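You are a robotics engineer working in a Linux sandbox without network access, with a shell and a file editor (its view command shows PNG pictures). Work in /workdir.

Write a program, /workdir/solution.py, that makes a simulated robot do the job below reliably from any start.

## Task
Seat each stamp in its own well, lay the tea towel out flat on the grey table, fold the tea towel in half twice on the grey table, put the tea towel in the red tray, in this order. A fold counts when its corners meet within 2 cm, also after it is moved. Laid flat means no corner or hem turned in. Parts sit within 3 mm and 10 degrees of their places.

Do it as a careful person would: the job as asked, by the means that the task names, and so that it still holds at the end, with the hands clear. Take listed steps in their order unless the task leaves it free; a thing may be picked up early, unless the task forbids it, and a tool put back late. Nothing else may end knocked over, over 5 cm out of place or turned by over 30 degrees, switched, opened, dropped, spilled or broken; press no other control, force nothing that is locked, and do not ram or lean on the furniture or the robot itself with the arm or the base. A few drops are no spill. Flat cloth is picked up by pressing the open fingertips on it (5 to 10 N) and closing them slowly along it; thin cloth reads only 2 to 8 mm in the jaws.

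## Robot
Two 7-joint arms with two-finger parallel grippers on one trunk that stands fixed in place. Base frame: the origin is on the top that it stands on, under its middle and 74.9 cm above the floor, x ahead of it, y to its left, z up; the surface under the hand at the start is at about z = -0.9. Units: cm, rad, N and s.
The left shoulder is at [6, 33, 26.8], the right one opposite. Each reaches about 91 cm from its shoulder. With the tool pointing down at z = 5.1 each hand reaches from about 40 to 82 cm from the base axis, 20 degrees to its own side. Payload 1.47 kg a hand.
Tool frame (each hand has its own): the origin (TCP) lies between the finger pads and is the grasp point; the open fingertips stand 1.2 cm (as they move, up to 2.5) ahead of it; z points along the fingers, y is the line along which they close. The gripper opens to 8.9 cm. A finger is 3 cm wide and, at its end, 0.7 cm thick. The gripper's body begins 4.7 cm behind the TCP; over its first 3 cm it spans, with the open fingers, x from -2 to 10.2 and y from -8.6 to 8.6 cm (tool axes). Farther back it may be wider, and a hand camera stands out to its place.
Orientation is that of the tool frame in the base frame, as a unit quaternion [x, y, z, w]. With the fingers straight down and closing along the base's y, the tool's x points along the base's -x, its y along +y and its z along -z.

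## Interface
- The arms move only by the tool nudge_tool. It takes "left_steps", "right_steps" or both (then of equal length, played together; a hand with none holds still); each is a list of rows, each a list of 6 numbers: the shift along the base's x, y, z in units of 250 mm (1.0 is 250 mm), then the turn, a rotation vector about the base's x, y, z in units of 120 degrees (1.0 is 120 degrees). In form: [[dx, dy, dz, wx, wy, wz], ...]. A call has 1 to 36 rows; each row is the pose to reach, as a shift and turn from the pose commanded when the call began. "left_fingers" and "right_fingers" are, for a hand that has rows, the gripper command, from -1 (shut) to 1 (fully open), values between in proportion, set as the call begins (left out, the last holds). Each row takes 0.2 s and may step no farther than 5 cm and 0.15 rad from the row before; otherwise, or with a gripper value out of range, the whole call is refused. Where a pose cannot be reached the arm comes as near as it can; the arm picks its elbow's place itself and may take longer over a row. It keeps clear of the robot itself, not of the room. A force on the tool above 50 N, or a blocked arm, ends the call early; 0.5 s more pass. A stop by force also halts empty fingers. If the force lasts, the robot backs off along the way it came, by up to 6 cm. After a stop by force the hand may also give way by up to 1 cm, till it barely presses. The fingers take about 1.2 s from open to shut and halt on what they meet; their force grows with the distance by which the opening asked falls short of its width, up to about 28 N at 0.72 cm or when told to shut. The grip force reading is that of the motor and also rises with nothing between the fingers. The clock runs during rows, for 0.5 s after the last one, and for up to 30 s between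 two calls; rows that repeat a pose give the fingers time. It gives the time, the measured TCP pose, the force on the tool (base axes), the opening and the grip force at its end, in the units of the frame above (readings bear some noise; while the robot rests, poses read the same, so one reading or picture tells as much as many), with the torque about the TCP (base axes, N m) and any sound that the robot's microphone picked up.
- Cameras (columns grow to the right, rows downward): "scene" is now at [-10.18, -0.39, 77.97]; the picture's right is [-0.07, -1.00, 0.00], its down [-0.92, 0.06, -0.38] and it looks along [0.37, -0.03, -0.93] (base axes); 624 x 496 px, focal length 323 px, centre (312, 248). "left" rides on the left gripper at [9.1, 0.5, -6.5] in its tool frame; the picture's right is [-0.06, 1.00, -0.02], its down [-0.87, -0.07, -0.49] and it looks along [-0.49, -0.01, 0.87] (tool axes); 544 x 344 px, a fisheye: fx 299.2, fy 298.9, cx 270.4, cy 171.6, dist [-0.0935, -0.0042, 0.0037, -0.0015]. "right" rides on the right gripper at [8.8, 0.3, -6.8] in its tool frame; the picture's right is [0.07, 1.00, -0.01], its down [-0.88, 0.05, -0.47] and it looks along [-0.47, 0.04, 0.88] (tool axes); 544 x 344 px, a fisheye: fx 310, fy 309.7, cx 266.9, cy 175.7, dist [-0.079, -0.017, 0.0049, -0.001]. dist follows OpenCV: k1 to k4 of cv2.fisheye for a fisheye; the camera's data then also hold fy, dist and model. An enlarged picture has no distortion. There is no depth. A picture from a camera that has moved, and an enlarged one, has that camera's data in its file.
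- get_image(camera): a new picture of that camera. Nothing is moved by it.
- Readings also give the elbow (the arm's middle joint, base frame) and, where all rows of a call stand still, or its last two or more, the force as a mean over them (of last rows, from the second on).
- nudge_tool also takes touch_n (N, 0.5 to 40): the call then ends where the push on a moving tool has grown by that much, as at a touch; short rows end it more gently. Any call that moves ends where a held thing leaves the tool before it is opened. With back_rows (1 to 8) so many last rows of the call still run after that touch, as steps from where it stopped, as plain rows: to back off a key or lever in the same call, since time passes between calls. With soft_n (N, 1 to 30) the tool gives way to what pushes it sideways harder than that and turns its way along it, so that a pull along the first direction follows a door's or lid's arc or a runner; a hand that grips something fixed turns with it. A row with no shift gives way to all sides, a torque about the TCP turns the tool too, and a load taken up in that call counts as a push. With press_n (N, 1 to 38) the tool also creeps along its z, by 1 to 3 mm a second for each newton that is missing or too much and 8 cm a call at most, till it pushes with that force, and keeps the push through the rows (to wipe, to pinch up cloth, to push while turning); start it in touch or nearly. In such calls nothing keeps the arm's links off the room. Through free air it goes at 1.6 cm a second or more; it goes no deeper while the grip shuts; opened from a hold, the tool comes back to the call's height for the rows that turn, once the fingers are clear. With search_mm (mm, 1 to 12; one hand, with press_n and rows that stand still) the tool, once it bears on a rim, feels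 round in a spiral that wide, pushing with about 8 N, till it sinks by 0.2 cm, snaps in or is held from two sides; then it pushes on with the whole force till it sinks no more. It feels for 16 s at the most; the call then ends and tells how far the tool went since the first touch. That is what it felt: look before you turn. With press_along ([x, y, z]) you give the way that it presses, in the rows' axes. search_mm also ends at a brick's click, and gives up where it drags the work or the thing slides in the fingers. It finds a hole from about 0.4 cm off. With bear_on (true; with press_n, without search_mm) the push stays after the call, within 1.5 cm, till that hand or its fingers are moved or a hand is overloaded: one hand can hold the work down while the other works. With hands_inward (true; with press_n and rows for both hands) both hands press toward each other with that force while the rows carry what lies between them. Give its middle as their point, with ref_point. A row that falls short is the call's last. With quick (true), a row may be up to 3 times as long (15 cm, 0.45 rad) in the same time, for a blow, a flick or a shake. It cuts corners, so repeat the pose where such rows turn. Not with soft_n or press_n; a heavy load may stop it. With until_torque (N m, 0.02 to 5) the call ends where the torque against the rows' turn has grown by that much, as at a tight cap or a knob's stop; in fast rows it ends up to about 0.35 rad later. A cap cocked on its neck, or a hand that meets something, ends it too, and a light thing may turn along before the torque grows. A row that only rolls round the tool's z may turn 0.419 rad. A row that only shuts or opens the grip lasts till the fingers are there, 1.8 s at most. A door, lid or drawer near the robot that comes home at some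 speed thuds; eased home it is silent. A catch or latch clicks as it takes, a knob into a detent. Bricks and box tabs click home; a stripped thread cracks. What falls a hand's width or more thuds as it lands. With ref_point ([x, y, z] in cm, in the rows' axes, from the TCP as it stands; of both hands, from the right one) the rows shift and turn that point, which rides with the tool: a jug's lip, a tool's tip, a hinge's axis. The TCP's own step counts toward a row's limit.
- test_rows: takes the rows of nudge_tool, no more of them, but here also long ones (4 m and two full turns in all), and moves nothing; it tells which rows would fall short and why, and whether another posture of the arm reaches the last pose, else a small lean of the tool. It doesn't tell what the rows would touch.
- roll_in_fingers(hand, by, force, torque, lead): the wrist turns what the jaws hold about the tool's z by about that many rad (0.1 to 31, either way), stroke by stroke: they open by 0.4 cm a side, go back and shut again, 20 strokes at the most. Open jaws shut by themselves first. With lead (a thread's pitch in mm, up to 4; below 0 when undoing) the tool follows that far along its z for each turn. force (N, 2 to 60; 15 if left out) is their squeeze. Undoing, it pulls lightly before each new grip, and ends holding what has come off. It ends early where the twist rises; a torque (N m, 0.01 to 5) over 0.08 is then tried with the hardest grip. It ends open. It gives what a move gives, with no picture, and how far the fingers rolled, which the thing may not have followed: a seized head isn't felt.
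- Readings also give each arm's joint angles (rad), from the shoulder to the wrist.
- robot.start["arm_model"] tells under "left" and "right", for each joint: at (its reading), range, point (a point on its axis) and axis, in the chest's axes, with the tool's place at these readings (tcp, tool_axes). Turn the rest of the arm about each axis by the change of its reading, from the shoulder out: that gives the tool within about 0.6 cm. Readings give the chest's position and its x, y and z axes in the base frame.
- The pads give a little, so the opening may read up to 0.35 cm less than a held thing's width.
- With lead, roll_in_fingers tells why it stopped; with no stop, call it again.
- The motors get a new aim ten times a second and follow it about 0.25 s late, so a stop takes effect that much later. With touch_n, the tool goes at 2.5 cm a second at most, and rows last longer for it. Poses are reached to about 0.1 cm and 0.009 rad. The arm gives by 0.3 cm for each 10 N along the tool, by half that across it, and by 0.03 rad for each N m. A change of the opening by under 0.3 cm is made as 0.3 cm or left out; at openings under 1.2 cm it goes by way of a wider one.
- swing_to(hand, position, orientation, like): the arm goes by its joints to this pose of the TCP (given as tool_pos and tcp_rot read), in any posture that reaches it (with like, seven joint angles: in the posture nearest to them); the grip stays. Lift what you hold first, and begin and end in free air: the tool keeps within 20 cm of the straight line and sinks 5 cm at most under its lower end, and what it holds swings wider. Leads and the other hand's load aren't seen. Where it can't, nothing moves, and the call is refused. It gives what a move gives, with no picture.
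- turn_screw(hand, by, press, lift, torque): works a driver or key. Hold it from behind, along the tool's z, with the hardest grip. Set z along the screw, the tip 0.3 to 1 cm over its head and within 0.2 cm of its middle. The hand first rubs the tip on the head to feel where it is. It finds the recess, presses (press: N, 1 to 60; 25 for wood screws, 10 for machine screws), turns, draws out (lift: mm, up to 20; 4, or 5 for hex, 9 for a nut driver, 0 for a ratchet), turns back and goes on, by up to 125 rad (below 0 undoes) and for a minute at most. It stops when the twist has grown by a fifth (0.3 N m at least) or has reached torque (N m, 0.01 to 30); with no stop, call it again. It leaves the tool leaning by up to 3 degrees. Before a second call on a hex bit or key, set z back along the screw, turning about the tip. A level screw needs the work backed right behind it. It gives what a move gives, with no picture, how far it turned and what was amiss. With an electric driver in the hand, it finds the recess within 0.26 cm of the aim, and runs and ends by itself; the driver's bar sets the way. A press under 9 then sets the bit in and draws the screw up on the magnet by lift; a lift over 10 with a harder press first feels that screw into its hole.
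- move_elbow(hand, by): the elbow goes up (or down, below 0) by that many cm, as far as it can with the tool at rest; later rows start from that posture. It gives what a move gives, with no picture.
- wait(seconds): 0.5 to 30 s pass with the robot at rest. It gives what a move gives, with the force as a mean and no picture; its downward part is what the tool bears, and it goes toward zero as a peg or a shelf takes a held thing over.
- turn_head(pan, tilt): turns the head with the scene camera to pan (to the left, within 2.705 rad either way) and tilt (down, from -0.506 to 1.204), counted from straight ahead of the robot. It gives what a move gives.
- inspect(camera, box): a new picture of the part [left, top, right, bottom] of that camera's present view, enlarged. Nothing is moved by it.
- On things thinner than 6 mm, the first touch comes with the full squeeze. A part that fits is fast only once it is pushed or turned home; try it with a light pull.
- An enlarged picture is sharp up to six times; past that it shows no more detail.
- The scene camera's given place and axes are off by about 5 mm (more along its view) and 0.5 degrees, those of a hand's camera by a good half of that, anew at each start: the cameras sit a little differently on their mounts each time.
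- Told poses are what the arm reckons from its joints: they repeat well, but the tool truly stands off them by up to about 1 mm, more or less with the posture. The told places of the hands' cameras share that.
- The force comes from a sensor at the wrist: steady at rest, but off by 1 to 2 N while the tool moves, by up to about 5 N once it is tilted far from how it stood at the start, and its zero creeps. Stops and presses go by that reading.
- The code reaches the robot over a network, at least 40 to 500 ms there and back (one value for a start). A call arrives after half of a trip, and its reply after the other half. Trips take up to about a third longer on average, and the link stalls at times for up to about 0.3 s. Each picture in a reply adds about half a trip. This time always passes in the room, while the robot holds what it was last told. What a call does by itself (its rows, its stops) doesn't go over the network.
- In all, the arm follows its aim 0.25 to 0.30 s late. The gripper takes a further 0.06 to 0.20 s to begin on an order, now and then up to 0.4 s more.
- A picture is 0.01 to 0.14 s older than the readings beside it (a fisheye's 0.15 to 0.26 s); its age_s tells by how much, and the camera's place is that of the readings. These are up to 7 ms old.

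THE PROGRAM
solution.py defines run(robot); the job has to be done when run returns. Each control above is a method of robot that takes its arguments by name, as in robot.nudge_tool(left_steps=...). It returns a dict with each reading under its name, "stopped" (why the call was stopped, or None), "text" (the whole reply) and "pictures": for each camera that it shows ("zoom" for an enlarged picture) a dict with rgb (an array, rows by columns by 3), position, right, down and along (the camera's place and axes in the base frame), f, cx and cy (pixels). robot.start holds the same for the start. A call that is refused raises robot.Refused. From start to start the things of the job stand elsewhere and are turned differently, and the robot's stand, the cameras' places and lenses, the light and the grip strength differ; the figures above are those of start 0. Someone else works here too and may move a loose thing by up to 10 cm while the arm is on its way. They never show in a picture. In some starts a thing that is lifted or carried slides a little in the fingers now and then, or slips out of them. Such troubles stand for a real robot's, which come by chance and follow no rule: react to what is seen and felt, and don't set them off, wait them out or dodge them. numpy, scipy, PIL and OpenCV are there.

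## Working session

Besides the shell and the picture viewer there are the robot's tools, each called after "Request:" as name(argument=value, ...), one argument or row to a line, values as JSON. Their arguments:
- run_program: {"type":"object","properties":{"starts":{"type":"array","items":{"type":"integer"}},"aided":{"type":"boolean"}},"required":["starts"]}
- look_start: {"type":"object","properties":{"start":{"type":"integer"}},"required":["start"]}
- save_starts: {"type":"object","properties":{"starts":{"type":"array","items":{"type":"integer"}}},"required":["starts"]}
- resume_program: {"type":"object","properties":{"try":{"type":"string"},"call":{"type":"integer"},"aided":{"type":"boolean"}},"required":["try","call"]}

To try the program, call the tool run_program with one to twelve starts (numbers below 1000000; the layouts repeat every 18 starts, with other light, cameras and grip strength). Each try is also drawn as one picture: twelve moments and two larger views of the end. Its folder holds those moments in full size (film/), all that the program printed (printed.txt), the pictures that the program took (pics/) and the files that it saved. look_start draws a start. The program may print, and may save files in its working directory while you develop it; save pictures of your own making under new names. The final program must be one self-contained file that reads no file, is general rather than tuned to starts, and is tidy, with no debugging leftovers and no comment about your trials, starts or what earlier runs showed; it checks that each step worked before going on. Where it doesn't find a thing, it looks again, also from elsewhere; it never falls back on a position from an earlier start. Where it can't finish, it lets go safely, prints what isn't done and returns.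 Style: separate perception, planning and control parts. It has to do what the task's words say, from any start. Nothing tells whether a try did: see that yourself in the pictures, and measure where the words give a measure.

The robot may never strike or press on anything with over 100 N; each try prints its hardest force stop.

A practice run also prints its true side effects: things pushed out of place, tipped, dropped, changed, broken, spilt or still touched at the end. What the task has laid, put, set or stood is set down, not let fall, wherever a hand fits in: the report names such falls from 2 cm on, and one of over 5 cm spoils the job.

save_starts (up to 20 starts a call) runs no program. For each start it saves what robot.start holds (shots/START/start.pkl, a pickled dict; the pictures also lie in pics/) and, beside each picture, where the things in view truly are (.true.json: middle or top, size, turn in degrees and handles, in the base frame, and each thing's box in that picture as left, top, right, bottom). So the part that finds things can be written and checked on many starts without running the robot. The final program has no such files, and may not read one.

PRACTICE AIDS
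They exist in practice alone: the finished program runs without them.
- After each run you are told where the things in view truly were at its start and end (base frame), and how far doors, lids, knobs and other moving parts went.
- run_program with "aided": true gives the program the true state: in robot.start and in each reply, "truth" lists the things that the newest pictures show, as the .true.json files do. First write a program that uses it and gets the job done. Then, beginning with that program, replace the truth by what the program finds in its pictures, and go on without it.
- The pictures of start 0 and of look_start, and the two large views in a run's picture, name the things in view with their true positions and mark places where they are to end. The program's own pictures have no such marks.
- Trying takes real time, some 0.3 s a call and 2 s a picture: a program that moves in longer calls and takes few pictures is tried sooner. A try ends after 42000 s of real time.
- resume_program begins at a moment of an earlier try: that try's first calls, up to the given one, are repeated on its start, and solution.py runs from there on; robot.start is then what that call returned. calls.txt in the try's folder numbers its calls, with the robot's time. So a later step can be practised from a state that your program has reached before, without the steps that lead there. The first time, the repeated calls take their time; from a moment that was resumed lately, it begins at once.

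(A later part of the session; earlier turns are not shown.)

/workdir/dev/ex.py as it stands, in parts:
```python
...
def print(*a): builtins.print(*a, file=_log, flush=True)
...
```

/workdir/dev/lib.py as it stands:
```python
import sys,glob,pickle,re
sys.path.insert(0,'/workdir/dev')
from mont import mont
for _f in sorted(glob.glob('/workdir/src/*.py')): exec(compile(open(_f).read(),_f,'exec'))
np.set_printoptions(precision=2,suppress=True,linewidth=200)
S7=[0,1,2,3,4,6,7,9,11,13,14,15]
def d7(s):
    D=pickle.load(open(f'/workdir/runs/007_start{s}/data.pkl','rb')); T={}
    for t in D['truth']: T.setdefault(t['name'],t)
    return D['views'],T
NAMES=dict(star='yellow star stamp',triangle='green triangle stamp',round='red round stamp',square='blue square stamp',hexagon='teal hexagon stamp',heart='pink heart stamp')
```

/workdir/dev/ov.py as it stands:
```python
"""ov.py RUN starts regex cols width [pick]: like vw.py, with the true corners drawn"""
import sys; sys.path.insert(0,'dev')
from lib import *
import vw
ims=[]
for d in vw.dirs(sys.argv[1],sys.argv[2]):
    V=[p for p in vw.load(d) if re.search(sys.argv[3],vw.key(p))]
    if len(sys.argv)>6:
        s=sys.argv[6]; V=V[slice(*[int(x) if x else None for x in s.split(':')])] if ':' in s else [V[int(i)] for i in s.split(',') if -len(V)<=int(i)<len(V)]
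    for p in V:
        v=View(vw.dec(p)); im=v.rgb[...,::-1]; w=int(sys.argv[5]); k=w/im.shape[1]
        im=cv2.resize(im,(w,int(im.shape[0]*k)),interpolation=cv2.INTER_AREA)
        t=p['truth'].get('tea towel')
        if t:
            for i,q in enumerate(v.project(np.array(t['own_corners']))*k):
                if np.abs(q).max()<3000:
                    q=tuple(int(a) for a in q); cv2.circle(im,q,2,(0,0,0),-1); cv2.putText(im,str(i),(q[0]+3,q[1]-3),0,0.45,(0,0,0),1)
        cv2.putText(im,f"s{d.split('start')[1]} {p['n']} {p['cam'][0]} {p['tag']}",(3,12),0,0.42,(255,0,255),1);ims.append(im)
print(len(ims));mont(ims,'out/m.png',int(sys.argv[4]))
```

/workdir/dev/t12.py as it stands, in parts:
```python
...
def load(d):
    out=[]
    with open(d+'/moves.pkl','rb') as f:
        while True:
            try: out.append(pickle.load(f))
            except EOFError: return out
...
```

Request:
run_program(
  starts=[0,1,2,3,4,5,6,7,8,9],
  aided=true,
)

```text
start 0: the program ran to its end; ended at 248 s after 151 calls; force stops 0; side effects: gift tray was pushed out of place; picture: runs/024_start0/film.png
truly, at the start (base frame, cm): yellow star stamp middle [43.3, -37.0, 1.5], turned -107.0 degrees; green triangle stamp middle [55.4, -27.8, 0.9], turned 21.0 degrees; red round stamp middle [46.7, -48.6, 1.5], turned -44.0 degrees; blue square stamp middle [51.2, -38.5, 1.5], turned 173.0 degrees; teal hexagon stamp middle [43.4, -27.2, 1.2], turned -131.0 degrees; pink heart stamp middle [43.1, -43.0, 1.5], turned -142.0 degrees; tea towel middle [33.8, -5.0, 1.4], its own corners [[20.1, -6.8, -0.8], [34.8, -9.8, -0.8], [43.3, 0.2, -0.8], [29.3, -6.7, 5.5]], 21% lying open; grey table top [21.6, -2.6, -0.9], turned -93.0 degrees; red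 tray top [43.3, 22.5, -0.5], turned -76.0 degrees; grey project board middle [39.6, -37.8, -0.4], turned 75.0 degrees; wooden stamp holder middle [33.4, -36.2, 0.4], turned 75.0 degrees; red tray middle [43.3, 22.5, 0.6], turned 104.0 degrees
truly, at the end (base frame, cm): yellow star stamp middle [43.3, -37.0, 1.5], turned -107.0 degrees; green triangle stamp middle [55.4, -27.8, 0.9], turned 21.0 degrees; red round stamp middle [46.7, -48.6, 1.5], turned -44.0 degrees; blue square stamp middle [51.2, -38.5, 1.5], turned 173.0 degrees; teal hexagon stamp middle [43.4, -27.2, 1.2], turned -131.0 degrees; pink heart stamp middle [43.1, -43.0, 1.5], turned -142.0 degrees; tea towel middle [38.9, 0.4, -0.8], its own corners [[25.2, 23.4, -0.6], [20.8, -19.6, -0.8], [51.7, -22.6, -0.3], [56.5, 20.3, -0.8]], 99% lying open; grey table top [21.6, -2.6, -0.9], turned -93.0 degrees; red tray top [43.3, 39.6, -0.5], turned -93.0 degrees; red tray middle [43.3, 39.6, 0.6], turned 87.0 degrees

start 1: the program ran to its end; ended at 158 s after 96 calls; force stops 0; side effects: gift tray was pushed out of place; picture: runs/024_start1/film.png
truly, at the start (base frame, cm): yellow star stamp middle [42.1, -38.3, 2.0], turned 102.0 degrees; green triangle stamp middle [56.6, -28.7, 1.4], turned -71.0 degrees; red round stamp middle [44.3, -45.3, 2.0], turned 54.0 degrees; blue square stamp middle [47.6, -29.3, 2.0], turned 0.0 degrees; teal hexagon stamp middle [41.4, -30.6, 2.0], turned 18.0 degrees; pink heart stamp middle [54.4, -41.9, 2.0], turned 113.0 degrees; tea towel middle [36.3, 5.9, 1.3], its own corners [[22.9, 2.3, -0.5], [39.0, 1.6, -0.5], [46.1, 12.9, -0.5], [31.4, 5.8, 3.9]], 23% lying open; grey table top [19.7, -2.9, -0.6], turned -90.0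 degrees; red tray top [38.5, 32.2, -0.2], turned -90.0 degrees; wooden stamp holder middle [32.7, -39.7, 1.1], turned 102.0 degrees; grey project board middle [39.2, -38.3, -0.1], turned 102.0 degrees; red tray middle [38.5, 32.2, 0.8], turned 90.0 degrees
truly, at the end (base frame, cm): yellow star stamp middle [42.1, -38.3, 2.0], turned 102.0 degrees; green triangle stamp middle [56.6, -28.7, 1.4], turned -71.0 degrees; red round stamp middle [44.3, -45.3, 2.0], turned 54.0 degrees; blue square stamp middle [47.6, -29.3, 2.0], turned 0.0 degrees; teal hexagon stamp middle [41.4, -30.6, 2.0], turned 18.0 degrees; pink heart stamp middle [54.4, -41.9, 2.0], turned 113.0 degrees; tea towel middle [33.8, 5.3, -0.1], its own corners [[24.6, 26.5, -0.4], [25.9, -13.1, -0.4], [49.1, -15.6, -0.5], [43.3, 27.3, -0.5]], 72% lying open; grey table top [19.7, -2.9, -0.6], turned -90.0 degrees; red tray top [38.5, 43.5, -0.2], turned -89.0 degrees; red tray middle [38.5, 43.5, 0.8], turned 91.0 degrees

start 2: the program ran to its end; ended at 206 s after 133 calls; force stops 0; side effects: gift tray was pushed out of place; picture: runs/024_start2/film.png
truly, at the start (base frame, cm): yellow star stamp middle [49.7, -34.0, 2.2], turned 21.0 degrees; green triangle stamp middle [58.6, -19.7, 1.9], turned 123.0 degrees; red round stamp middle [49.4, -40.4, 2.2], turned -21.0 degrees; blue square stamp middle [57.6, -31.6, 2.2], turned -57.0 degrees; teal hexagon stamp middle [51.3, -19.8, 1.9], turned -162.0 degrees; pink heart stamp middle [59.4, -39.6, 2.2], turned 71.0 degrees; tea towel middle [39.2, 2.0, 1.4], its own corners [[27.4, -6.5, -0.3], [43.1, -2.3, -0.3], [45.6, 11.1, -0.3], [32.5, 9.3, -0.1]], 27% lying open; grey table top [21.4, 0.0, -0.4],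 turned -84.0 degrees; red tray top [35.9, 33.0, 0.0], turned -75.0 degrees; wooden stamp holder middle [37.9, -35.3, 0.9], turned 105.0 degrees; grey project board middle [44.7, -33.5, 0.1], turned 105.0 degrees; red tray middle [35.9, 33.0, 1.0], turned 105.0 degrees
truly, at the end (base frame, cm): yellow star stamp middle [49.7, -34.0, 2.2], turned 21.0 degrees; green triangle stamp middle [58.6, -19.7, 1.9], turned 123.0 degrees; red round stamp middle [49.4, -40.4, 2.2], turned -21.0 degrees; blue square stamp middle [57.6, -31.6, 2.2], turned -57.0 degrees; teal hexagon stamp middle [51.3, -19.8, 1.9], turned -162.0 degrees; pink heart stamp middle [59.4, -39.6, 2.2], turned 71.0 degrees; tea towel middle [39.7, 3.7, -0.2], its own corners [[22.1, 23.5, 0.4], [26.1, -19.2, 0.2], [56.6, -16.3, -0.3], [53.0, 26.5, -0.3]], 98% lying open; grey table top [21.4, 0.0, -0.4], turned -84.0 degrees; red tray top [35.9, 44.7, 0.0], turned -84.0 degrees; red tray middle [35.9, 44.7, 1.0], turned 96.0 degrees

start 3: the program ran to its end; ended at 198 s after 121 calls; force stops 0; side effects: gift tray was pushed out of place; picture: runs/024_start3/film.png
truly, at the start (base frame, cm): yellow star stamp middle [42.0, -31.4, 2.3], turned 24.0 degrees; green triangle stamp middle [45.5, -36.9, 2.3], turned -91.0 degrees; red round stamp middle [42.4, -50.4, 2.0], turned -88.0 degrees; blue square stamp middle [41.7, -42.7, 2.3], turned 169.0 degrees; teal hexagon stamp middle [51.8, -30.4, 2.3], turned -17.0 degrees; pink heart stamp middle [49.0, -47.4, 2.3], turned 177.0 degrees; tea towel middle [38.0, -3.7, 1.7], its own corners [[25.7, -9.8, -0.1], [41.3, -8.3, -0.1], [44.9, 5.1, -0.1], [31.4, 1.8, 0.3]], 26% lying open; grey table top [17.4, -5.0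, -0.2], turned -89.0 degrees; red tray top [36.5, 29.9, 0.2], turned -86.0 degrees; grey project board middle [38.0, -38.6, 0.3], turned 89.0 degrees; wooden stamp holder middle [31.7, -38.5, 1.3], turned 89.0 degrees; red tray middle [36.5, 29.9, 1.3], turned 94.0 degrees
truly, at the end (base frame, cm): yellow star stamp middle [42.0, -31.4, 2.3], turned 24.0 degrees; green triangle stamp middle [45.5, -36.9, 2.3], turned -91.0 degrees; red round stamp middle [42.4, -50.4, 2.0], turned -88.0 degrees; blue square stamp middle [41.7, -42.7, 2.3], turned 169.0 degrees; teal hexagon stamp middle [51.8, -30.4, 2.3], turned -17.0 degrees; pink heart stamp middle [49.0, -47.4, 2.3], turned 177.0 degrees; tea towel middle [34.0, -1.0, 0.0], its own corners [[16.9, 19.3, 0.9], [20.0, -23.3, 0.0], [51.0, -21.2, -0.1], [46.8, 21.4, -0.1]], 96% lying open; grey table top [17.4, -5.0, -0.2], turned -89.0 degrees; red tray top [36.4, 39.5, 0.2], turned -88.0 degrees; red tray middle [36.4, 39.5, 1.3], turned 92.0 degrees; dauber middle [42.8, 68.6, 2.5], turned -89.0 degrees

start 4: the program ran to its end; ended at 244 s after 132 calls; force stops 0; side effects: gift tray was pushed out of place; picture: runs/024_start4/film.png
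truly, at the start (base frame, cm): yellow star stamp middle [41.8, -48.9, 1.9], turned 172.0 degrees; green triangle stamp middle [41.2, -27.4, 2.3], turned 42.0 degrees; red round stamp middle [43.4, -41.4, 2.3], turned -165.0 degrees; blue square stamp middle [54.6, -38.5, 2.3], turned -65.0 degrees; teal hexagon stamp middle [54.2, -28.6, 2.3], turned -143.0 degrees; pink heart stamp middle [55.2, -47.7, 1.7], turned -115.0 degrees; tea towel middle [38.8, -6.3, 1.9], its own corners [[24.3, -9.8, 0.0], [41.5, -11.2, 0.0], [48.3, 0.5, 0.0], [35.0, -0.5, 0.1]], 23% lying open; grey table top [22.4, -1.8, -0.1], turned -94.0 degrees; red tray top [41.0, 23.9, 0.3], turned -87.0 degrees; wooden stamp holder middle [32.8, -37.4, 1.2], turned 94.0 degrees; grey project board middle [40.0, -36.9, 0.4], turned 94.0 degrees; red tray middle [41.0, 23.9, 1.4], turned 93.0 degrees
truly, at the end (base frame, cm): yellow star stamp middle [41.8, -48.9, 1.9], turned 172.0 degrees; green triangle stamp middle [41.2, -27.4, 2.3], turned 42.0 degrees; red round stamp middle [43.4, -41.4, 2.3], turned -165.0 degrees; blue square stamp middle [54.6, -38.5, 2.3], turned -65.0 degrees; teal hexagon stamp middle [54.2, -28.6, 2.3], turned -143.0 degrees; pink heart stamp middle [55.2, -47.7, 1.7], turned -115.0 degrees; tea towel middle [40.1, -1.1, 0.0], its own corners [[26.6, 21.8, 1.1], [22.3, -20.6, 0.0], [53.2, -23.7, 0.0], [57.5, 19.2, 0.0]], 97% lying open; grey table top [22.4, -1.8, -0.1], turned -94.0 degrees; red tray top [41.0, 38.8, 0.3], turned -94.0 degrees; red tray middle [41.0, 38.8, 1.4], turned 86.0 degrees

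start 5: the program ran to its end; ended at 195 s after 130 calls; force stops 0; side effects: gift tray was pushed out of place; picture: runs/024_start5/film.png
truly, at the start (base frame, cm): yellow star stamp middle [42.9, -33.9, 1.7], turned 98.0 degrees; green triangle stamp middle [46.4, -44.1, 1.7], turned -27.0 degrees; red round stamp middle [44.5, -38.9, 1.7], turned 155.0 degrees; blue square stamp middle [51.3, -44.1, 1.7], turned 30.0 degrees; teal hexagon stamp middle [52.2, -35.2, 1.7], turned 96.0 degrees; pink heart stamp middle [54.3, -46.7, 1.7], turned -57.0 degrees; tea towel middle [31.9, -6.5, 0.9], its own corners [[17.9, -12.1, -0.9], [33.5, -11.4, -0.8], [42.2, 0.8, -0.9], [24.5, -0.9, -0.7]], 26% lying open; grey table top [18.4, -6.3, -0.9], turned -90.0 degrees; red tray top [38.6, 23.5, -0.5], turned -103.0 degrees; wooden stamp holder middle [31.3, -43.0, 0.8], turned 105.0 degrees; grey project board middle [38.4, -41.1, -0.4], turned 105.0 degrees; red tray middle [38.6, 23.5, 0.6], turned 77.0 degrees
truly, at the end (base frame, cm): yellow star stamp middle [42.9, -33.9, 1.7], turned 98.0 degrees; green triangle stamp middle [46.4, -44.1, 1.7], turned -27.0 degrees; red round stamp middle [44.5, -38.9, 1.7], turned 155.0 degrees; blue square stamp middle [51.3, -44.1, 1.7], turned 30.0 degrees; teal hexagon stamp middle [52.2, -35.2, 1.7], turned 96.0 degrees; pink heart stamp middle [54.3, -46.7, 1.7], turned -57.0 degrees; tea towel middle [31.9, -3.6, -0.6], its own corners [[20.3, 20.1, 0.9], [35.9, -18.0, -0.9], [40.5, -26.0, -0.9], [47.2, 14.1, -0.9]], 65% lying open; grey table top [18.4, -6.3, -0.9], turned -90.0 degrees; red tray top [38.7, 39.7, -0.5], turned -89.0 degrees; red tray middle [38.7, 39.7, 0.6], turned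 91.0 degrees; dauber middle [44.9, 66.9, 1.7], turned -90.0 degrees

start 6: the program ran to its end; ended at 242 s after 132 calls; force stops 0; side effects: gift tray was pushed out of place; picture: runs/024_start6/film.png
truly, at the start (base frame, cm): yellow star stamp middle [47.5, -40.0, 1.9], turned -80.0 degrees; green triangle stamp middle [55.0, -26.3, 1.3], turned 37.0 degrees; red round stamp middle [44.9, -45.6, 1.9], turned 6.0 degrees; blue square stamp middle [44.5, -35.4, 1.9], turned -171.0 degrees; teal hexagon stamp middle [42.0, -25.0, 1.3], turned -167.0 degrees; pink heart stamp middle [54.6, -47.6, 1.3], turned -46.0 degrees; tea towel middle [36.6, 2.1, 1.5], its own corners [[22.9, -2.1, -0.5], [39.3, -3.5, -0.5], [46.2, 9.2, -0.5], [30.8, 5.6, -0.5]], 24% lying open; grey table top [21.7, -0.2, -0.6], turned -93.0 degrees; red tray top [41.6, 27.7, -0.2], turned -78.0 degrees; wooden stamp holder middle [33.4, -35.4, 1.1], turned 80.0 degrees; grey project board middle [39.9, -36.3, 0.0], turned 80.0 degrees; red tray middle [41.6, 27.7, 0.9], turned 102.0 degrees
truly, at the end (base frame, cm): yellow star stamp middle [47.5, -40.0, 1.9], turned -80.0 degrees; green triangle stamp middle [55.0, -26.3, 1.3], turned 37.0 degrees; red round stamp middle [44.9, -45.6, 1.9], turned 6.0 degrees; blue square stamp middle [44.5, -35.4, 1.9], turned -171.0 degrees; teal hexagon stamp middle [42.0, -25.0, 1.3], turned -167.0 degrees; pink heart stamp middle [54.6, -47.6, 1.3], turned -46.0 degrees; tea towel middle [36.3, 1.7, -0.3], its own corners [[25.7, 24.1, -0.2], [20.8, -18.6, -0.5], [51.4, -20.4, -0.5], [49.0, 22.8, -0.4]], 86% lying open; grey table top [21.7, -0.2, -0.6], turned -93.0 degrees; red tray top [41.6, 41.4, -0.2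], turned -92.0 degrees; red tray middle [41.6, 41.4, 0.9], turned 88.0 degrees

start 7: the program ran to its end; ended at 164 s after 95 calls; force stops 0; side effects: gift tray was pushed out of place; picture: runs/024_start7/film.png
truly, at the start (base frame, cm): yellow star stamp middle [44.3, -30.9, 1.7], turned -177.0 degrees; green triangle stamp middle [55.9, -26.2, 1.0], turned 146.0 degrees; red round stamp middle [43.6, -37.9, 1.7], turned -130.0 degrees; blue square stamp middle [54.2, -35.8, 1.7], turned 77.0 degrees; teal hexagon stamp middle [44.0, -42.8, 1.7], turned 8.0 degrees; pink heart stamp middle [51.0, -41.9, 1.7], turned 76.0 degrees; tea towel middle [31.4, -1.1, 1.5], its own corners [[18.7, -6.5, -0.7], [34.2, -5.1, -0.7], [39.2, 7.2, -0.7], [26.7, 3.7, -0.7]], 20% lying open; grey table top [20.1, -3.5, -0.8], turned -87.0 degrees; red tray top [39.9, 23.5, -0.4], turned -104.0 degrees; wooden stamp holder middle [33.4, -39.0, 0.5], turned 98.0 degrees; grey project board middle [40.4, -38.0, -0.2], turned 98.0 degrees; red tray middle [39.9, 23.5, 0.6], turned 76.0 degrees
truly, at the end (base frame, cm): yellow star stamp middle [44.3, -30.9, 1.7], turned -177.0 degrees; green triangle stamp middle [55.9, -26.2, 1.0], turned 146.0 degrees; red round stamp middle [43.6, -37.9, 1.7], turned -130.0 degrees; blue square stamp middle [54.2, -35.8, 1.7], turned 77.0 degrees; teal hexagon stamp middle [44.0, -42.8, 1.7], turned 8.0 degrees; pink heart stamp middle [51.0, -41.9, 1.7], turned 76.0 degrees; tea towel middle [35.1, 1.3, -0.4], its own corners [[23.3, 22.1, -0.7], [32.4, -17.8, -0.6], [50.2, -18.6, -0.7], [45.0, 23.2, -0.7]], 72% lying open; grey table top [20.1, -3.5, -0.8], turned -87.0 degrees; red tray top [39.9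, 40.4, -0.4], turned -87.0 degrees; red tray middle [39.9, 40.4, 0.6], turned 93.0 degrees

start 8: the program ran to its end; ended at 145 s after 93 calls; force stops 0; side effects: gift tray was pushed out of place; tea towel is still touched; picture: runs/024_start8/film.png
truly, at the start (base frame, cm): yellow star stamp middle [42.7, -35.4, 2.4], turned 15.0 degrees; green triangle stamp middle [50.7, -36.9, 2.4], turned -59.0 degrees; red round stamp middle [40.7, -50.2, 2.4], turned 71.0 degrees; blue square stamp middle [52.8, -48.7, 2.4], turned -66.0 degrees; teal hexagon stamp middle [52.9, -41.2, 2.4], turned -31.0 degrees; pink heart stamp middle [42.9, -42.4, 2.4], turned 65.0 degrees; tea towel middle [35.5, -10.5, 1.9], its own corners [[22.3, -14.1, -0.1], [34.6, -16.2, 0.0], [44.3, -2.9, -0.1], [31.0, -3.8, 0.0]], 21% lying open; grey table top [21.2, -6.4, -0.2], turned -93.0 degrees; red tray top [42.2, 23.5, 0.2], turned -103.0 degrees; wooden stamp holder middle [32.5, -41.5, 1.5], turned 87.0 degrees; grey project board middle [39.6, -41.9, 0.3], turned 87.0 degrees; red tray middle [42.2, 23.5, 1.2], turned 77.0 degrees
truly, at the end (base frame, cm): yellow star stamp middle [42.7, -35.4, 2.4], turned 15.0 degrees; green triangle stamp middle [50.7, -36.9, 2.4], turned -59.0 degrees; red round stamp middle [40.7, -50.2, 2.4], turned 71.0 degrees; blue square stamp middle [52.8, -48.7, 2.4], turned -66.0 degrees; teal hexagon stamp middle [52.9, -41.2, 2.4], turned -31.0 degrees; pink heart stamp middle [42.9, -42.4, 2.4], turned 65.0 degrees; tea towel middle [54.4, 6.4, 1.5], its own corners [[58.4, 30.1, 8.6], [38.5, -1.6, 1.7], [59.4, -19.8, 1.5], [46.3, 16.8, 1.8]], 46% lying open; grey table top [21.2, -6.4, -0.2], turned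 -93.0 degrees; red tray top [42.2, 40.4, 0.2], turned -93.0 degrees; red tray middle [42.2, 40.4, 1.2], turned 87.0 degrees; grey project board middle [39.6, -41.9, 0.3], turned 87.0 degrees; wooden stamp holder middle [32.5, -41.5, 1.5], turned 87.0 degrees; dauber middle [52.4, 64.9, 2.5], turned -93.0 degrees

start 9: the program ran to its end; ended at 239 s after 121 calls; force stops 0; side effects: gift tray was pushed out of place; picture: runs/024_start9/film.png
truly, at the start (base frame, cm): yellow star stamp middle [48.2, -24.7, 2.1], turned 135.0 degrees; green triangle stamp middle [41.2, -26.3, 2.1], turned -85.0 degrees; red round stamp middle [41.3, -38.6, 2.1], turned -21.0 degrees; blue square stamp middle [48.0, -33.7, 2.1], turned 98.0 degrees; teal hexagon stamp middle [44.2, -20.2, 1.9], turned 154.0 degrees; pink heart stamp middle [51.8, -38.6, 2.1], turned 177.0 degrees; tea towel middle [40.8, 6.3, 1.6], its own corners [[27.7, 0.5, -0.3], [43.6, 2.3, -0.3], [49.1, 14.1, -0.3], [34.0, 6.7, 1.8]], 21% lying open; grey table top [19.3, 3.1, -0.4], turned -90.0 degrees; red tray top [42.4, 31.9, 0.0], turned -87.0 degrees; grey project board middle [38.2, -31.7, 0.2], turned 92.0 degrees; wooden stamp holder middle [31.3, -31.9, 1.0], turned 92.0 degrees; red tray middle [42.4, 31.9, 1.1], turned 93.0 degrees
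truly, at the end (base frame, cm): yellow star stamp middle [48.2, -24.7, 2.1], turned 135.0 degrees; green triangle stamp middle [41.2, -26.3, 2.1], turned -85.0 degrees; red round stamp middle [41.3, -38.6, 2.1], turned -21.0 degrees; blue square stamp middle [48.0, -33.7, 2.1], turned 98.0 degrees; teal hexagon stamp middle [44.2, -20.2, 1.9], turned 154.0 degrees; pink heart stamp middle [51.8, -38.6, 2.1], turned 177.0 degrees; tea towel middle [37.1, 3.3, -0.2], its own corners [[22.1, 24.6, 0.5], [20.7, -18.1, -0.1], [51.8, -18.3, -0.2], [53.3, 24.7, -0.3]], 97% lying open; grey table top [19.3, 3.1, -0.4], turned -90.0 degrees; red tray top [42.3, 44.5, 0.0], turned -90.0 degrees; red tray middle [42.3, 44.5, 1.1], turned 90.0 degrees
```

```bash
cd /workdir; for s in 0 1 2 3 4 5 6 7 8 9; do echo "== $s"; grep -h "SPAN\|SETBACK\|SHEET\|END\|STOP\|SHORT\|FLAT" runs/024_start$s/log.txt | sed 's/SHEET \[\[.*\]\] sides/SHEET/' | cut -c1-150; done; python3 dev/ov.py 24 all 'scene look|measure' 5 384 1,2,3
```

```text
== 0
[62 t=102] SPAN 46.9
[81 t=131]   STOP stopped in row 2 (right hand): the held thing left the tool; the commanded pose is now the measured one
[81 t=131] SETBACK stopped in row 2 (right hand): the held thing left the tool; the commanded pose is now the measured one ['shift', '_move', 'move']
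[94 t=150] SPAN 37.3
[106 t=174] SHEET [30.24 38.6  32.28 43.76] skew -2.12 gaps [1.39 0.81 0.25 3.15] dent 0.94
[123 t=200] SHEET [29.26 43.75 30.5  44.34] skew -2.11 gaps [0.59 0.07 0.4  1.21] dent 1.3
[132 t=215] SHEET [30.69 43.7  31.03 44.35] skew 1.09 gaps [0.74 0.44 0.17 0.68] dent 1.2
[141 t=230] SHEET [30.3  43.15 31.07 44.32] skew -1.23 gaps [0.52 0.57 0.15 0.27] dent 1.17
[151 t=247] SHEET [31.23 44.21 31.34 44.45] skew 0.86 gaps [0.61 0.15 0.09 0.35] dent 0.82
[151 t=247] FLAT
== 1
[62 t=96] SPAN 44.0
[84 t=133] SPAN 40.4
[96 t=158] SHEET [19.74 41.17 28.34 43.78] skew -0.16 gaps [1.34 0.83 0.4  1.6 ] dent 1.12
[96 t=158] SETBACK the towel did not open ['run', 'run2', '_smooth']
[96 t=158] END Setback('the towel did not open') 
== 2
[59 t=81]   SHORT right [45.16  7.3   3.94] None at [44.92  7.01  3.46] -0.44 shift pinch
[62 t=91] SPAN 38.2
[81 t=121]   STOP stopped in row 2 (right hand): the held thing left the tool; the commanded pose is now the measured one
[81 t=121] SETBACK stopped in row 2 (right hand): the held thing left the tool; the commanded pose is now the measured one ['shift', '_move', 'move']
[94 t=142] SPAN 37.9
[106 t=165] SHEET [30.62 41.49 29.91 42.15] skew -4.01 gaps [1.15 0.65 0.53 1.28] dent 0.83
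[124 t=191] SHEET [30.1  43.87 30.64 42.23] skew -2.33 gaps [0.53 0.16 0.04 0.82] dent 0.49
[133 t=206] SHEET [30.86 43.45 31.17 43.32] skew -0.42 gaps [0.4  0.1  0.19 0.75] dent 0.24
[133 t=206] FLAT
== 3
[61 t=92] SPAN 33.5
[83 t=129] SPAN 39.4
[95 t=153] SHEET [28.38 39.82 30.78 41.67] skew -1.12 gaps [1.42 0.14 0.81 1.02] dent 1.74
[112 t=182] SHEET [29.27 42.92 30.83 41.97] skew -2.0 gaps [0.77 0.05 0.48 0.54] dent 0.47
[121 t=197] SHEET [29.92 42.63 30.95 42.67] skew -0.52 gaps [0.61 0.25 0.43 0.35] dent 0.34
[121 t=197] FLAT
== 4
[61 t=107] SPAN 45.0
[81 t=146]   STOP stopped in row 2 (right hand): the held thing left the tool; the commanded pose is now the measured one
[81 t=146] SETBACK stopped in row 2 (right hand): the held thing left the tool; the commanded pose is now the measured one ['shift', '_move', 'move']
[94 t=168] SPAN 38.6
[106 t=195] SHEET [30.29 43.11 28.64 41.91] skew -4.79 gaps [0.78 1.47 0.67 1.12] dent 0.61
[123 t=226] SHEET [29.24 43.76 30.31 42.83] skew -4.09 gaps [0.16 0.11 1.05 1.11] dent 0.49
[132 t=243] SHEET [30.62 43.53 30.07 43.61] skew 0.59 gaps [0.42 0.46 0.74 0.38] dent 0.72
[132 t=243] FLAT
== 5
[62 t=90] SPAN 41.7
[86 t=127] SPAN 46.9
[105 t=154]   STOP stopped in row 2 (right hand): the held thing left the tool; the commanded pose is now the measured one
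[105 t=154] SETBACK stopped in row 2 (right hand): the held thing left the tool; the commanded pose is now the measured one ['shift', '_move', 'move']
[118 t=172] SPAN 40.8
[130 t=195] SHEET [26.79 40.76 17.71 40.98] skew -4.14 gaps [1.1  0.43 0.51 1.3 ] dent 2.83
[130 t=195] SETBACK the towel did not open ['run', 'run2', '_smooth']
[130 t=195] END Setback('the towel did not open') 
== 6
[62 t=112] SPAN 44.2
[81 t=146]   STOP stopped in row 2 (right hand): the held thing left the tool; the commanded pose is now the measured one
[81 t=146] SETBACK stopped in row 2 (right hand): the held thing left the tool; the commanded pose is now the measured one ['shift', '_move', 'move']
[94 t=167] SPAN 36.8
[106 t=192] SHEET [22.14 39.22 30.17 44.32] skew 0.55 gaps [1.26 1.4  1.07 1.99] dent 2.16
[123 t=222] SHEET [22.67 43.61 32.03 43.9 ] skew 2.29 gaps [0.73 0.92 1.7  0.94] dent 1.16
[132 t=241] SHEET [23.9  42.93 33.01 44.26] skew -0.09 gaps [0.33 0.   1.25 1.22] dent 1.22
[132 t=241] FLAT
== 7
[61 t=101] SPAN 40.1
[80 t=133]   SHORT right [49.46 -8.95  3.61] None at [49.22 -9.18  3.11] 0.39 shift pinch
[83 t=140] SPAN 40.3
[95 t=164] SHEET [23.21 42.25 24.36 42.51] skew -0.89 gaps [1.32 0.07 0.44 1.39] dent 1.06
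[95 t=164] SETBACK the towel did not open ['run', 'run2', '_smooth']
[95 t=164] END Setback('the towel did not open') 
== 8
[60 t=92] SPAN 44.6
[84 t=130] SPAN 46.8
[93 t=145] SETBACK no long hem was found ['run', 'run2', '_take_long_hem']
[93 t=145] END Setback('no long hem was found') 
== 9
[61 t=117] SPAN 44.9
[83 t=160] SPAN 37.4
[95 t=188] SHEET [29.14 42.56 30.98 43.39] skew -5.22 gaps [0.5  0.41 0.27 2.25] dent 1.83
[112 t=219] SHEET [29.76 43.73 30.73 43.52] skew -4.17 gaps [0.11 0.56 0.11 1.14] dent 1.96
[121 t=238] SHEET [30.72 43.86 30.85 44.28] skew 0.54 gaps [0.27 0.22 0.04 0.44] dent 2.08
[121 t=238] SETBACK a corner or a hem is turned in ['run', 'run2', '_smooth']
[121 t=238] END Setback('a corner or a hem is turned in') 
30
```

```bash
cd /workdir && python3 dev/ov.py 24 all 'scene look|measure' 6 330 1,2,3
```

```text
30
```

View /workdir/out/m.png

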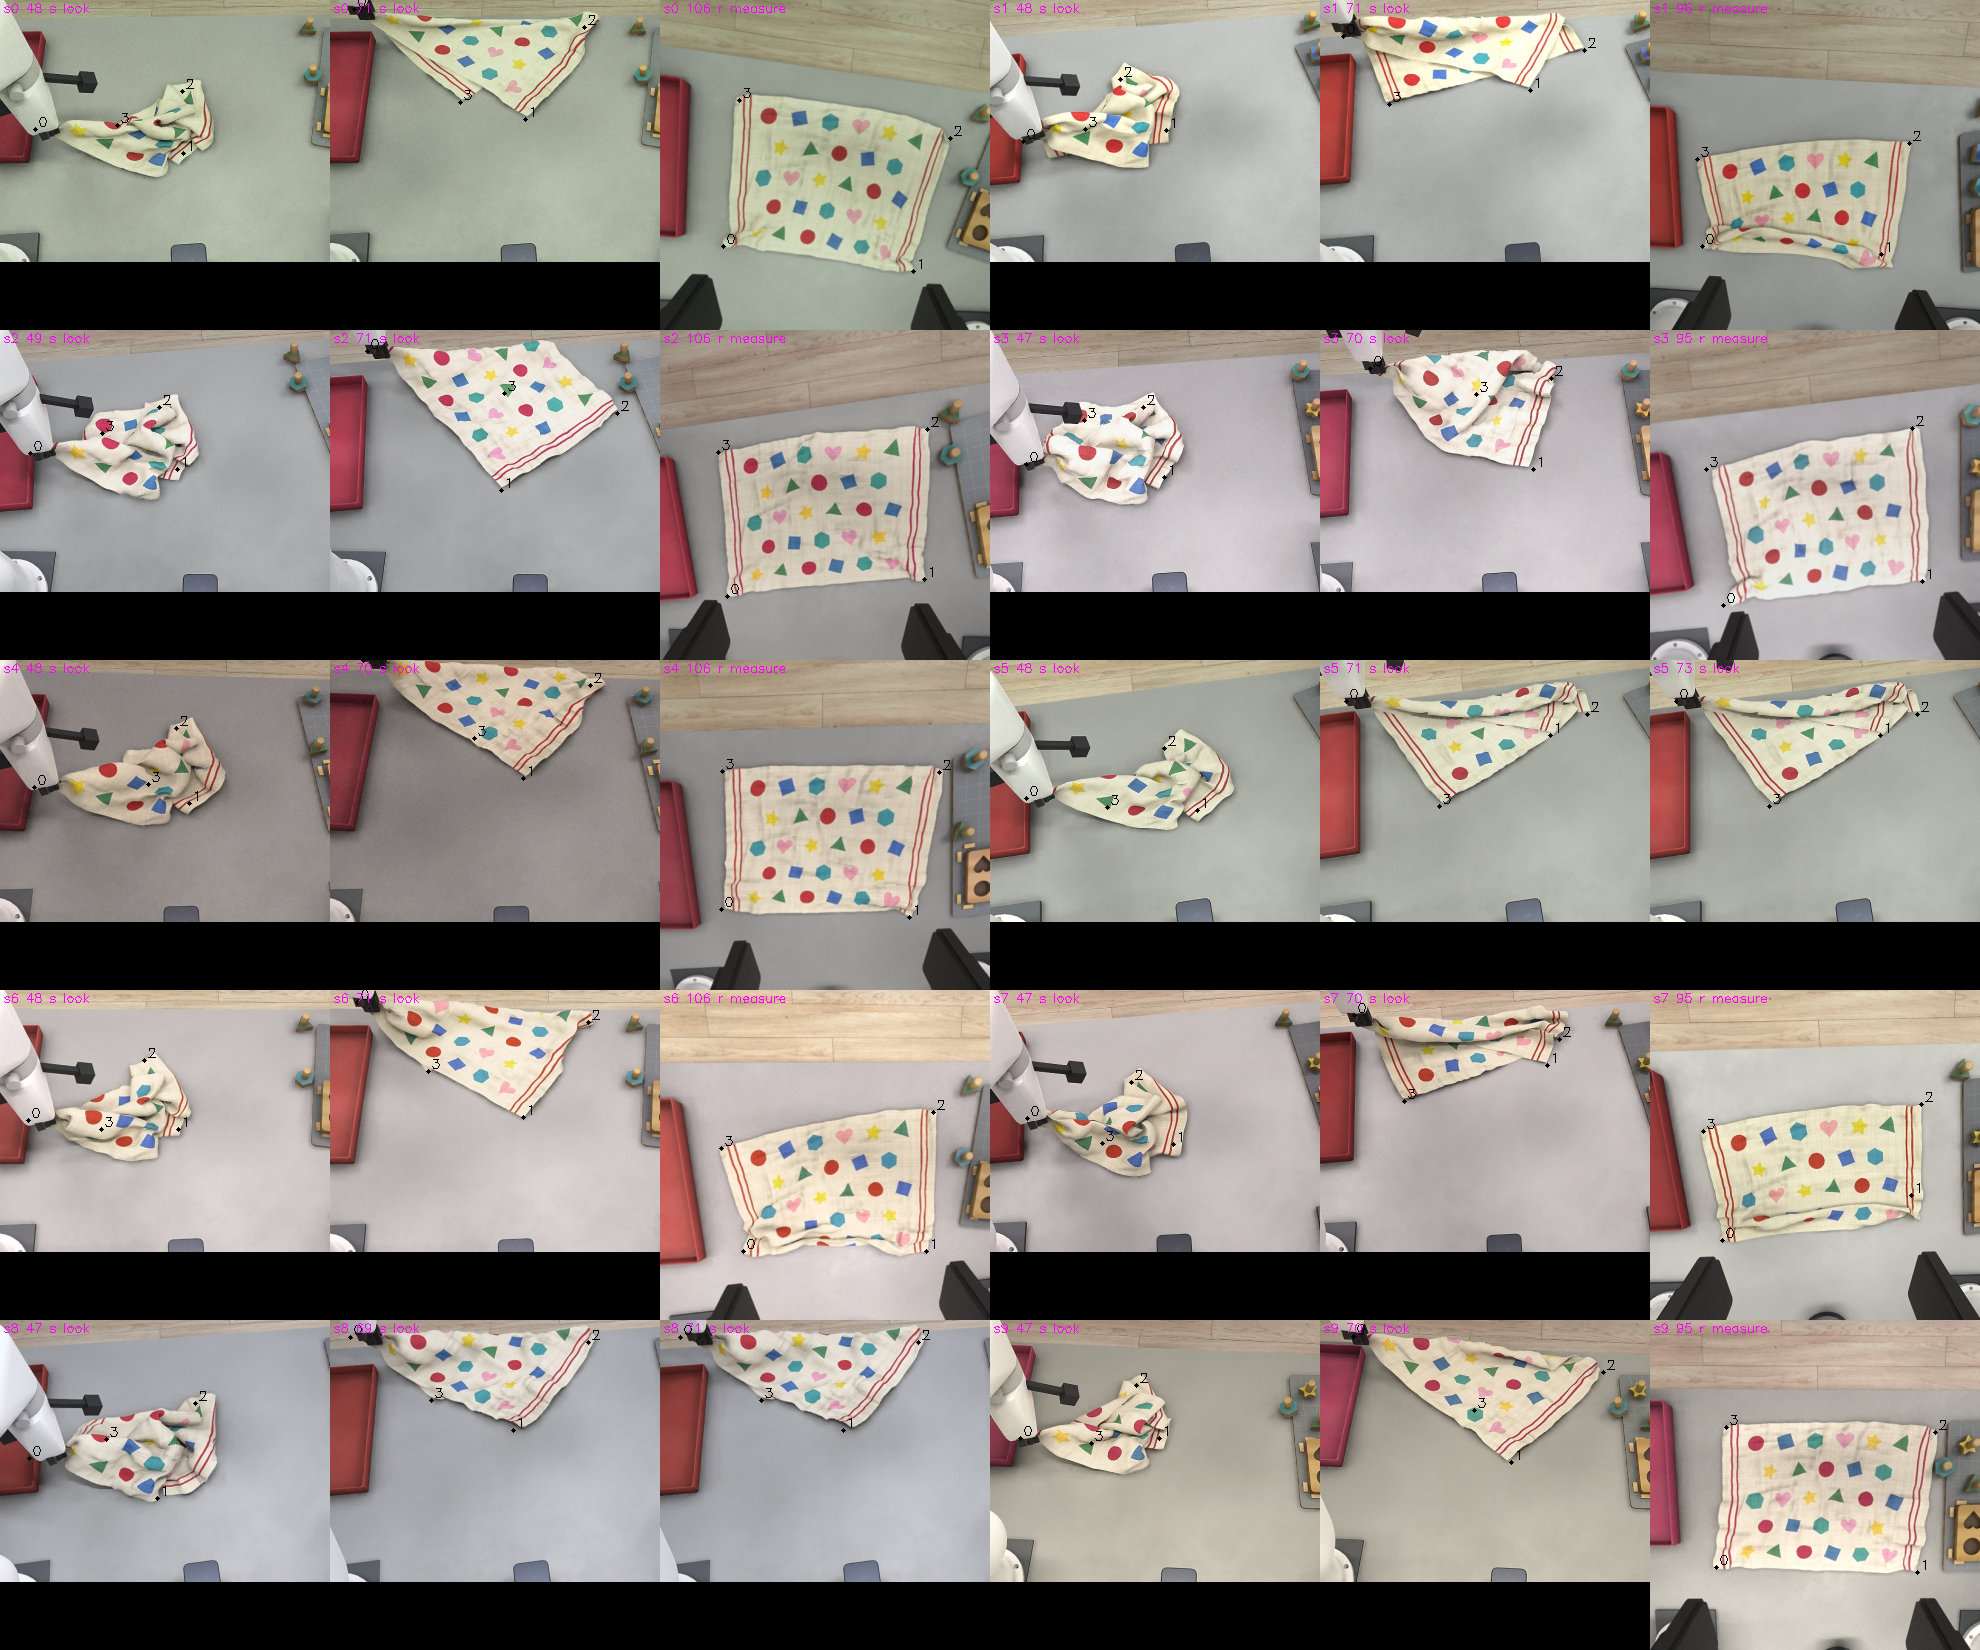

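```bash
cd /workdir && for s in 0 1 2 3 4 5 6 7 8 9; do echo -n "$s: "; grep -h "PINCH" runs/024_start$s/log.txt | sed 's/\[[0-9]* t=[0-9]*\] PINCH //; s/[][()]//g; s/, / /g' | tr '\n' '|'; echo; done; python3 - <<'E'
import pickle,numpy as np
def moves(d):
    out=[]
    with open(d+'/moves.pkl','rb') as f:
        while True:
            try: out.append(pickle.load(f))
            except EOFError: return out
for s in (0,2,4,9):
    print(s)
    for m in moves(f'runs/024_start{s}'):
        if 74<=m['n']<=91 and m['name']=='nudge_tool' and 'left_steps' not in m['args']:
            a=m['after']; print('  ',m['n'],{k:round(v,2) for k,v in m['args'].items() if 'steps' not in k},a['right_tool_pos'],a['right_grip_width'],a['right_grasp_force'],a['right_wrist_force'],a['right_ft_torque']) if a['right_tool_pos'][2]<4 else 0
E
python3 dev/ov.py 24 0,2,4,6,9,3 'right .*_take' 6 320 1,2
```

```text
0: True 'l' 22.9 -7.1 3.1 0.29 27.5|True 'r' 40.9 -2.3 3.1 0.43 3.8|False 'r' 38.8 -3.2 3.0 0.0 22.8|True 'r' 37.5 -1.8 3.0 0.23 28.2|
1: True 'l' 26.0 2.2 3.5 0.41 26.7|True 'r' 42.0 2.3 3.2 0.35 9.2|True 'r' 45.5 -3.4 3.2 0.12 27.2|
2: True 'l' 29.6 -6.0 3.5 0.28 5.4|True 'r' 44.9 7.0 3.5 1.09 21.5|False 'r' 30.0 5.0 3.6 0.0 23.0|True 'r' 28.8 5.6 3.5 0.28 12.4|
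3: True 'l' 28.0 -9.6 3.7 0.36 11.5|True 'r' 45.1 2.0 3.6 0.44 7.5|True 'r' 33.8 -7.0 3.7 0.21 27.9|
4: True 'l' 27.0 -10.3 3.8 0.29 27.3|True 'r' 46.7 -2.2 3.7 0.32 27.9|False 'r' 39.3 -4.0 3.7 0.0 20.9|True 'r' 38.4 -3.6 3.8 0.85 21.6|
5: True 'l' 19.9 -11.7 2.9 0.23 27.8|True 'r' 34.9 -7.3 3.0 0.23 27.9|True 'r' 50.7 -17.3 3.0 0.29 28.2|False 'r' 49.0 -8.7 3.1 0.0 22.6|True 'r' 47.8 -7.0 3.1 0.17 28.0|
6: True 'l' 26.1 -2.2 3.4 0.31 27.5|True 'r' 46.7 5.2 3.3 0.28 27.7|False 'r' 37.2 -2.3 3.3 0.0 23.2|True 'r' 36.6 -2.4 3.4 0.25 28.1|
7: True 'l' 21.7 -6.1 3.4 0.27 28.4|True 'r' 36.5 -0.6 3.1 0.44 6.8|True 'r' 49.2 -9.2 3.1 0.2 28.1|
8: True 'l' 25.7 -14.5 3.9 0.4 24.4|True 'r' 42.1 -4.4 3.8 0.25 24.9|True 'r' 57.3 -17.2 3.6 0.25 24.9|
9: True 'l' 30.1 0.8 3.7 0.25 28.2|True 'r' 47.8 10.6 3.5 0.68 21.2|True 'r' 34.3 1.5 3.5 0.21 28.0|
0
   75 {} [38.85, -3.16, 2.21] 4.52 0.1 [0.1, 0.2, -0.6] [-0.02, 0.01, 0.0]
   76 {'press_n': 10} [39.02, -3.01, 1.62] 4.55 1.7 [-1.6, -1.0, 11.3] [-0.12, -0.04, -0.01]
   77 {'right_fingers': -0.72, 'press_n': 10} [39.07, -3.0, 1.8] 1.15 1.3 [-0.8, -0.4, 11.5] [-0.09, -0.01, -0.01]
   78 {'right_fingers': -0.89} [39.08, -2.98, 1.76] 0.32 0.0 [-0.1, 0.1, 8.9] [-0.01, -0.02, 0.0]
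   79 {'right_fingers': -1.0} [38.91, -3.13, 1.74] 0.0 22.3 [0.5, 0.6, 3.7] [0.01, -0.03, 0.0]
   80 {'right_fingers': -1.0} [38.91, -3.13, 1.74] 0.0 22.7 [0.4, 0.5, 3.6] [0.03, -0.05, 0.0]
   81 {} [38.81, -3.19, 3.01] 0.0 22.8 [-0.2, 0.2, -0.2] [-0.03, -0.03, -0.01]
   85 {} [37.44, -1.83, 2.27] 4.48 0.1 [0.0, 0.1, -0.1] [-0.01, 0.0, 0.0]
   86 {'press_n': 10} [37.61, -1.7, 1.61] 4.55 2.0 [-2.5, -1.3, 13.1] [-0.2, -0.14, -0.03]
   87 {'right_fingers': -0.72, 'press_n': 10} [37.7, -1.68, 1.78] 1.12 0.9 [-0.4, -0.6, 9.1] [0.02, -0.1, -0.01]
   88 {'right_fingers': -0.89} [37.67, -1.68, 1.74] 0.32 2.4 [-0.4, -0.4, 9.2] [-0.01, -0.11, -0.01]
   89 {'right_fingers': -1.0} [37.61, -1.71, 1.77] 0.23 27.6 [0.9, 0.1, 3.5] [-0.03, -0.07, -0.02]
   90 {'right_fingers': -1.0} [37.61, -1.71, 1.77] 0.23 27.8 [0.8, -0.1, 3.5] [-0.01, -0.08, -0.02]
   91 {} [37.46, -1.81, 3.0] 0.23 28.2 [-0.1, -0.1, 0.1] [0.03, -0.03, -0.03]
2
   75 {} [30.0, 4.96, 2.77] 4.51 0.1 [-0.2, -0.1, 0.1] [0.02, -0.03, 0.0]
   76 {'press_n': 10} [30.16, 5.19, 1.93] 5.49 2.0 [0.5, -0.3, 7.1] [0.04, -0.06, 0.0]
   77 {'right_fingers': -0.72, 'press_n': 10} [30.18, 5.24, 2.29] 1.12 1.6 [0.2, -0.8, 9.6] [-0.02, -0.03, -0.01]
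   78 {'right_fingers': -0.89} [30.14, 5.29, 2.25] 0.31 0.0 [-0.8, 0.2, 9.6] [-0.01, 0.01, 0.0]
   79 {'right_fingers': -1.0} [30.12, 5.09, 2.25] 0.0 23.1 [0.3, 0.2, 3.7] [-0.01, -0.04, 0.0]
   80 {'right_fingers': -1.0} [30.12, 5.09, 2.25] 0.0 22.8 [0.5, -0.2, 3.8] [0.05, 0.0, 0.0]
   81 {} [30.04, 4.96, 3.59] 0.0 23.0 [-0.3, -0.2, 0.1] [0.04, -0.03, 0.0]
   85 {} [28.84, 5.56, 2.76] 4.51 0.1 [-0.1, 0.1, 0.4] [-0.02, -0.01, 0.01]
   86 {'press_n': 10} [28.99, 5.77, 2.09] 4.65 4.0 [-0.6, -0.8, 11.4] [-0.13, -0.14, -0.02]
   87 {'right_fingers': -0.72, 'press_n': 10} [29.01, 5.83, 2.26] 1.2 6.1 [-0.1, -0.5, 10.8] [-0.01, -0.12, 0.0]
   88 {'right_fingers': -0.89} [28.99, 5.81, 2.26] 0.87 17.7 [0.3, 0.3, 8.8] [0.03, -0.11, 0.0]
   89 {'right_fingers': -1.0} [28.91, 5.68, 2.26] 0.28 13.1 [0.3, 0.5, 3.8] [0.03, -0.05, 0.0]
   90 {'right_fingers': -1.0} [28.91, 5.68, 2.26] 0.28 12.4 [0.3, 0.6, 3.7] [0.02, -0.04, 0.0]
   91 {} [28.8, 5.56, 3.53] 0.28 12.4 [0.3, 0.0, -0.2] [0.0, 0.03, -0.01]
4
   75 {} [39.39, -3.97, 3.08] 4.45 0.0 [-0.1, -0.1, 0.0] [0.01, -0.02, -0.01]
   76 {'press_n': 10} [39.5, -3.83, 2.39] 4.52 2.3 [-1.2, -1.9, 11.0] [-0.13, 0.04, -0.02]
   77 {'right_fingers': -0.72, 'press_n': 10} [39.57, -3.73, 2.56] 1.12 1.5 [-0.9, -0.6, 11.0] [0.04, 0.07, -0.02]
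   78 {'right_fingers': -0.89} [39.57, -3.69, 2.54] 0.52 1.8 [-0.8, -0.1, 10.3] [0.06, 0.07, -0.01]
   79 {'right_fingers': -1.0} [39.51, -3.84, 2.51] 0.0 21.1 [0.9, 0.5, 4.3] [0.05, 0.02, -0.01]
   80 {'right_fingers': -1.0} [39.47, -3.85, 2.52] 0.0 21.3 [1.1, 0.2, 3.5] [0.0, 0.0, -0.01]
   81 {} [39.31, -3.98, 3.72] 0.0 20.9 [0.2, -0.3, -0.2] [0.03, 0.02, -0.02]
   85 {} [38.43, -3.53, 3.04] 4.48 0.1 [0.0, 0.0, -0.3] [-0.01, 0.01, -0.01]
   86 {'press_n': 10} [38.62, -3.36, 2.36] 4.55 2.3 [-2.1, -1.6, 11.8] [-0.07, -0.1, -0.04]
   87 {'right_fingers': -0.72, 'press_n': 10} [38.73, -3.24, 2.56] 1.31 2.6 [-1.0, 0.0, 10.6] [0.08, -0.09, -0.01]
   88 {'right_fingers': -0.89} [38.71, -3.31, 2.54] 1.04 15.5 [-1.0, 0.1, 10.7] [0.12, -0.07, 0.0]
   89 {'right_fingers': -1.0} [38.62, -3.36, 2.54] 0.85 21.8 [0.7, 0.4, 4.9] [0.06, -0.03, -0.01]
   90 {'right_fingers': -1.0} [38.62, -3.36, 2.54] 0.85 22.1 [0.7, 0.3, 5.0] [0.07, -0.02, 0.0]
   91 {} [38.43, -3.56, 3.76] 0.85 21.6 [0.1, 0.0, 0.0] [0.02, 0.0, 0.0]
9
   74 {} [34.39, 1.58, 2.69] 4.52 0.1 [0.1, 0.4, 0.0] [-0.06, 0.02, 0.02]
   75 {'press_n': 10} [34.52, 1.81, 2.13] 4.6 2.6 [-2.0, -1.6, 13.5] [-0.26, 0.03, -0.01]
   76 {'right_fingers': -0.72, 'press_n': 10} [34.6, 1.76, 2.28] 1.23 2.0 [-0.8, -0.9, 11.0] [-0.09, 0.01, 0.02]
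   77 {'right_fingers': -0.89} [34.59, 1.81, 2.26] 0.61 2.9 [0.5, -0.1, 9.9] [-0.05, -0.02, 0.01]
   78 {'right_fingers': -1.0} [34.51, 1.7, 2.25] 0.21 28.3 [0.2, 0.5, 4.6] [-0.03, -0.04, 0.0]
   79 {'right_fingers': -1.0} [34.51, 1.7, 2.25] 0.21 27.9 [0.4, 0.6, 4.8] [-0.06, -0.01, -0.01]
   80 {} [34.32, 1.53, 3.47] 0.21 28.0 [0.1, 0.3, -0.1] [-0.04, -0.01, 0.01]
10
```

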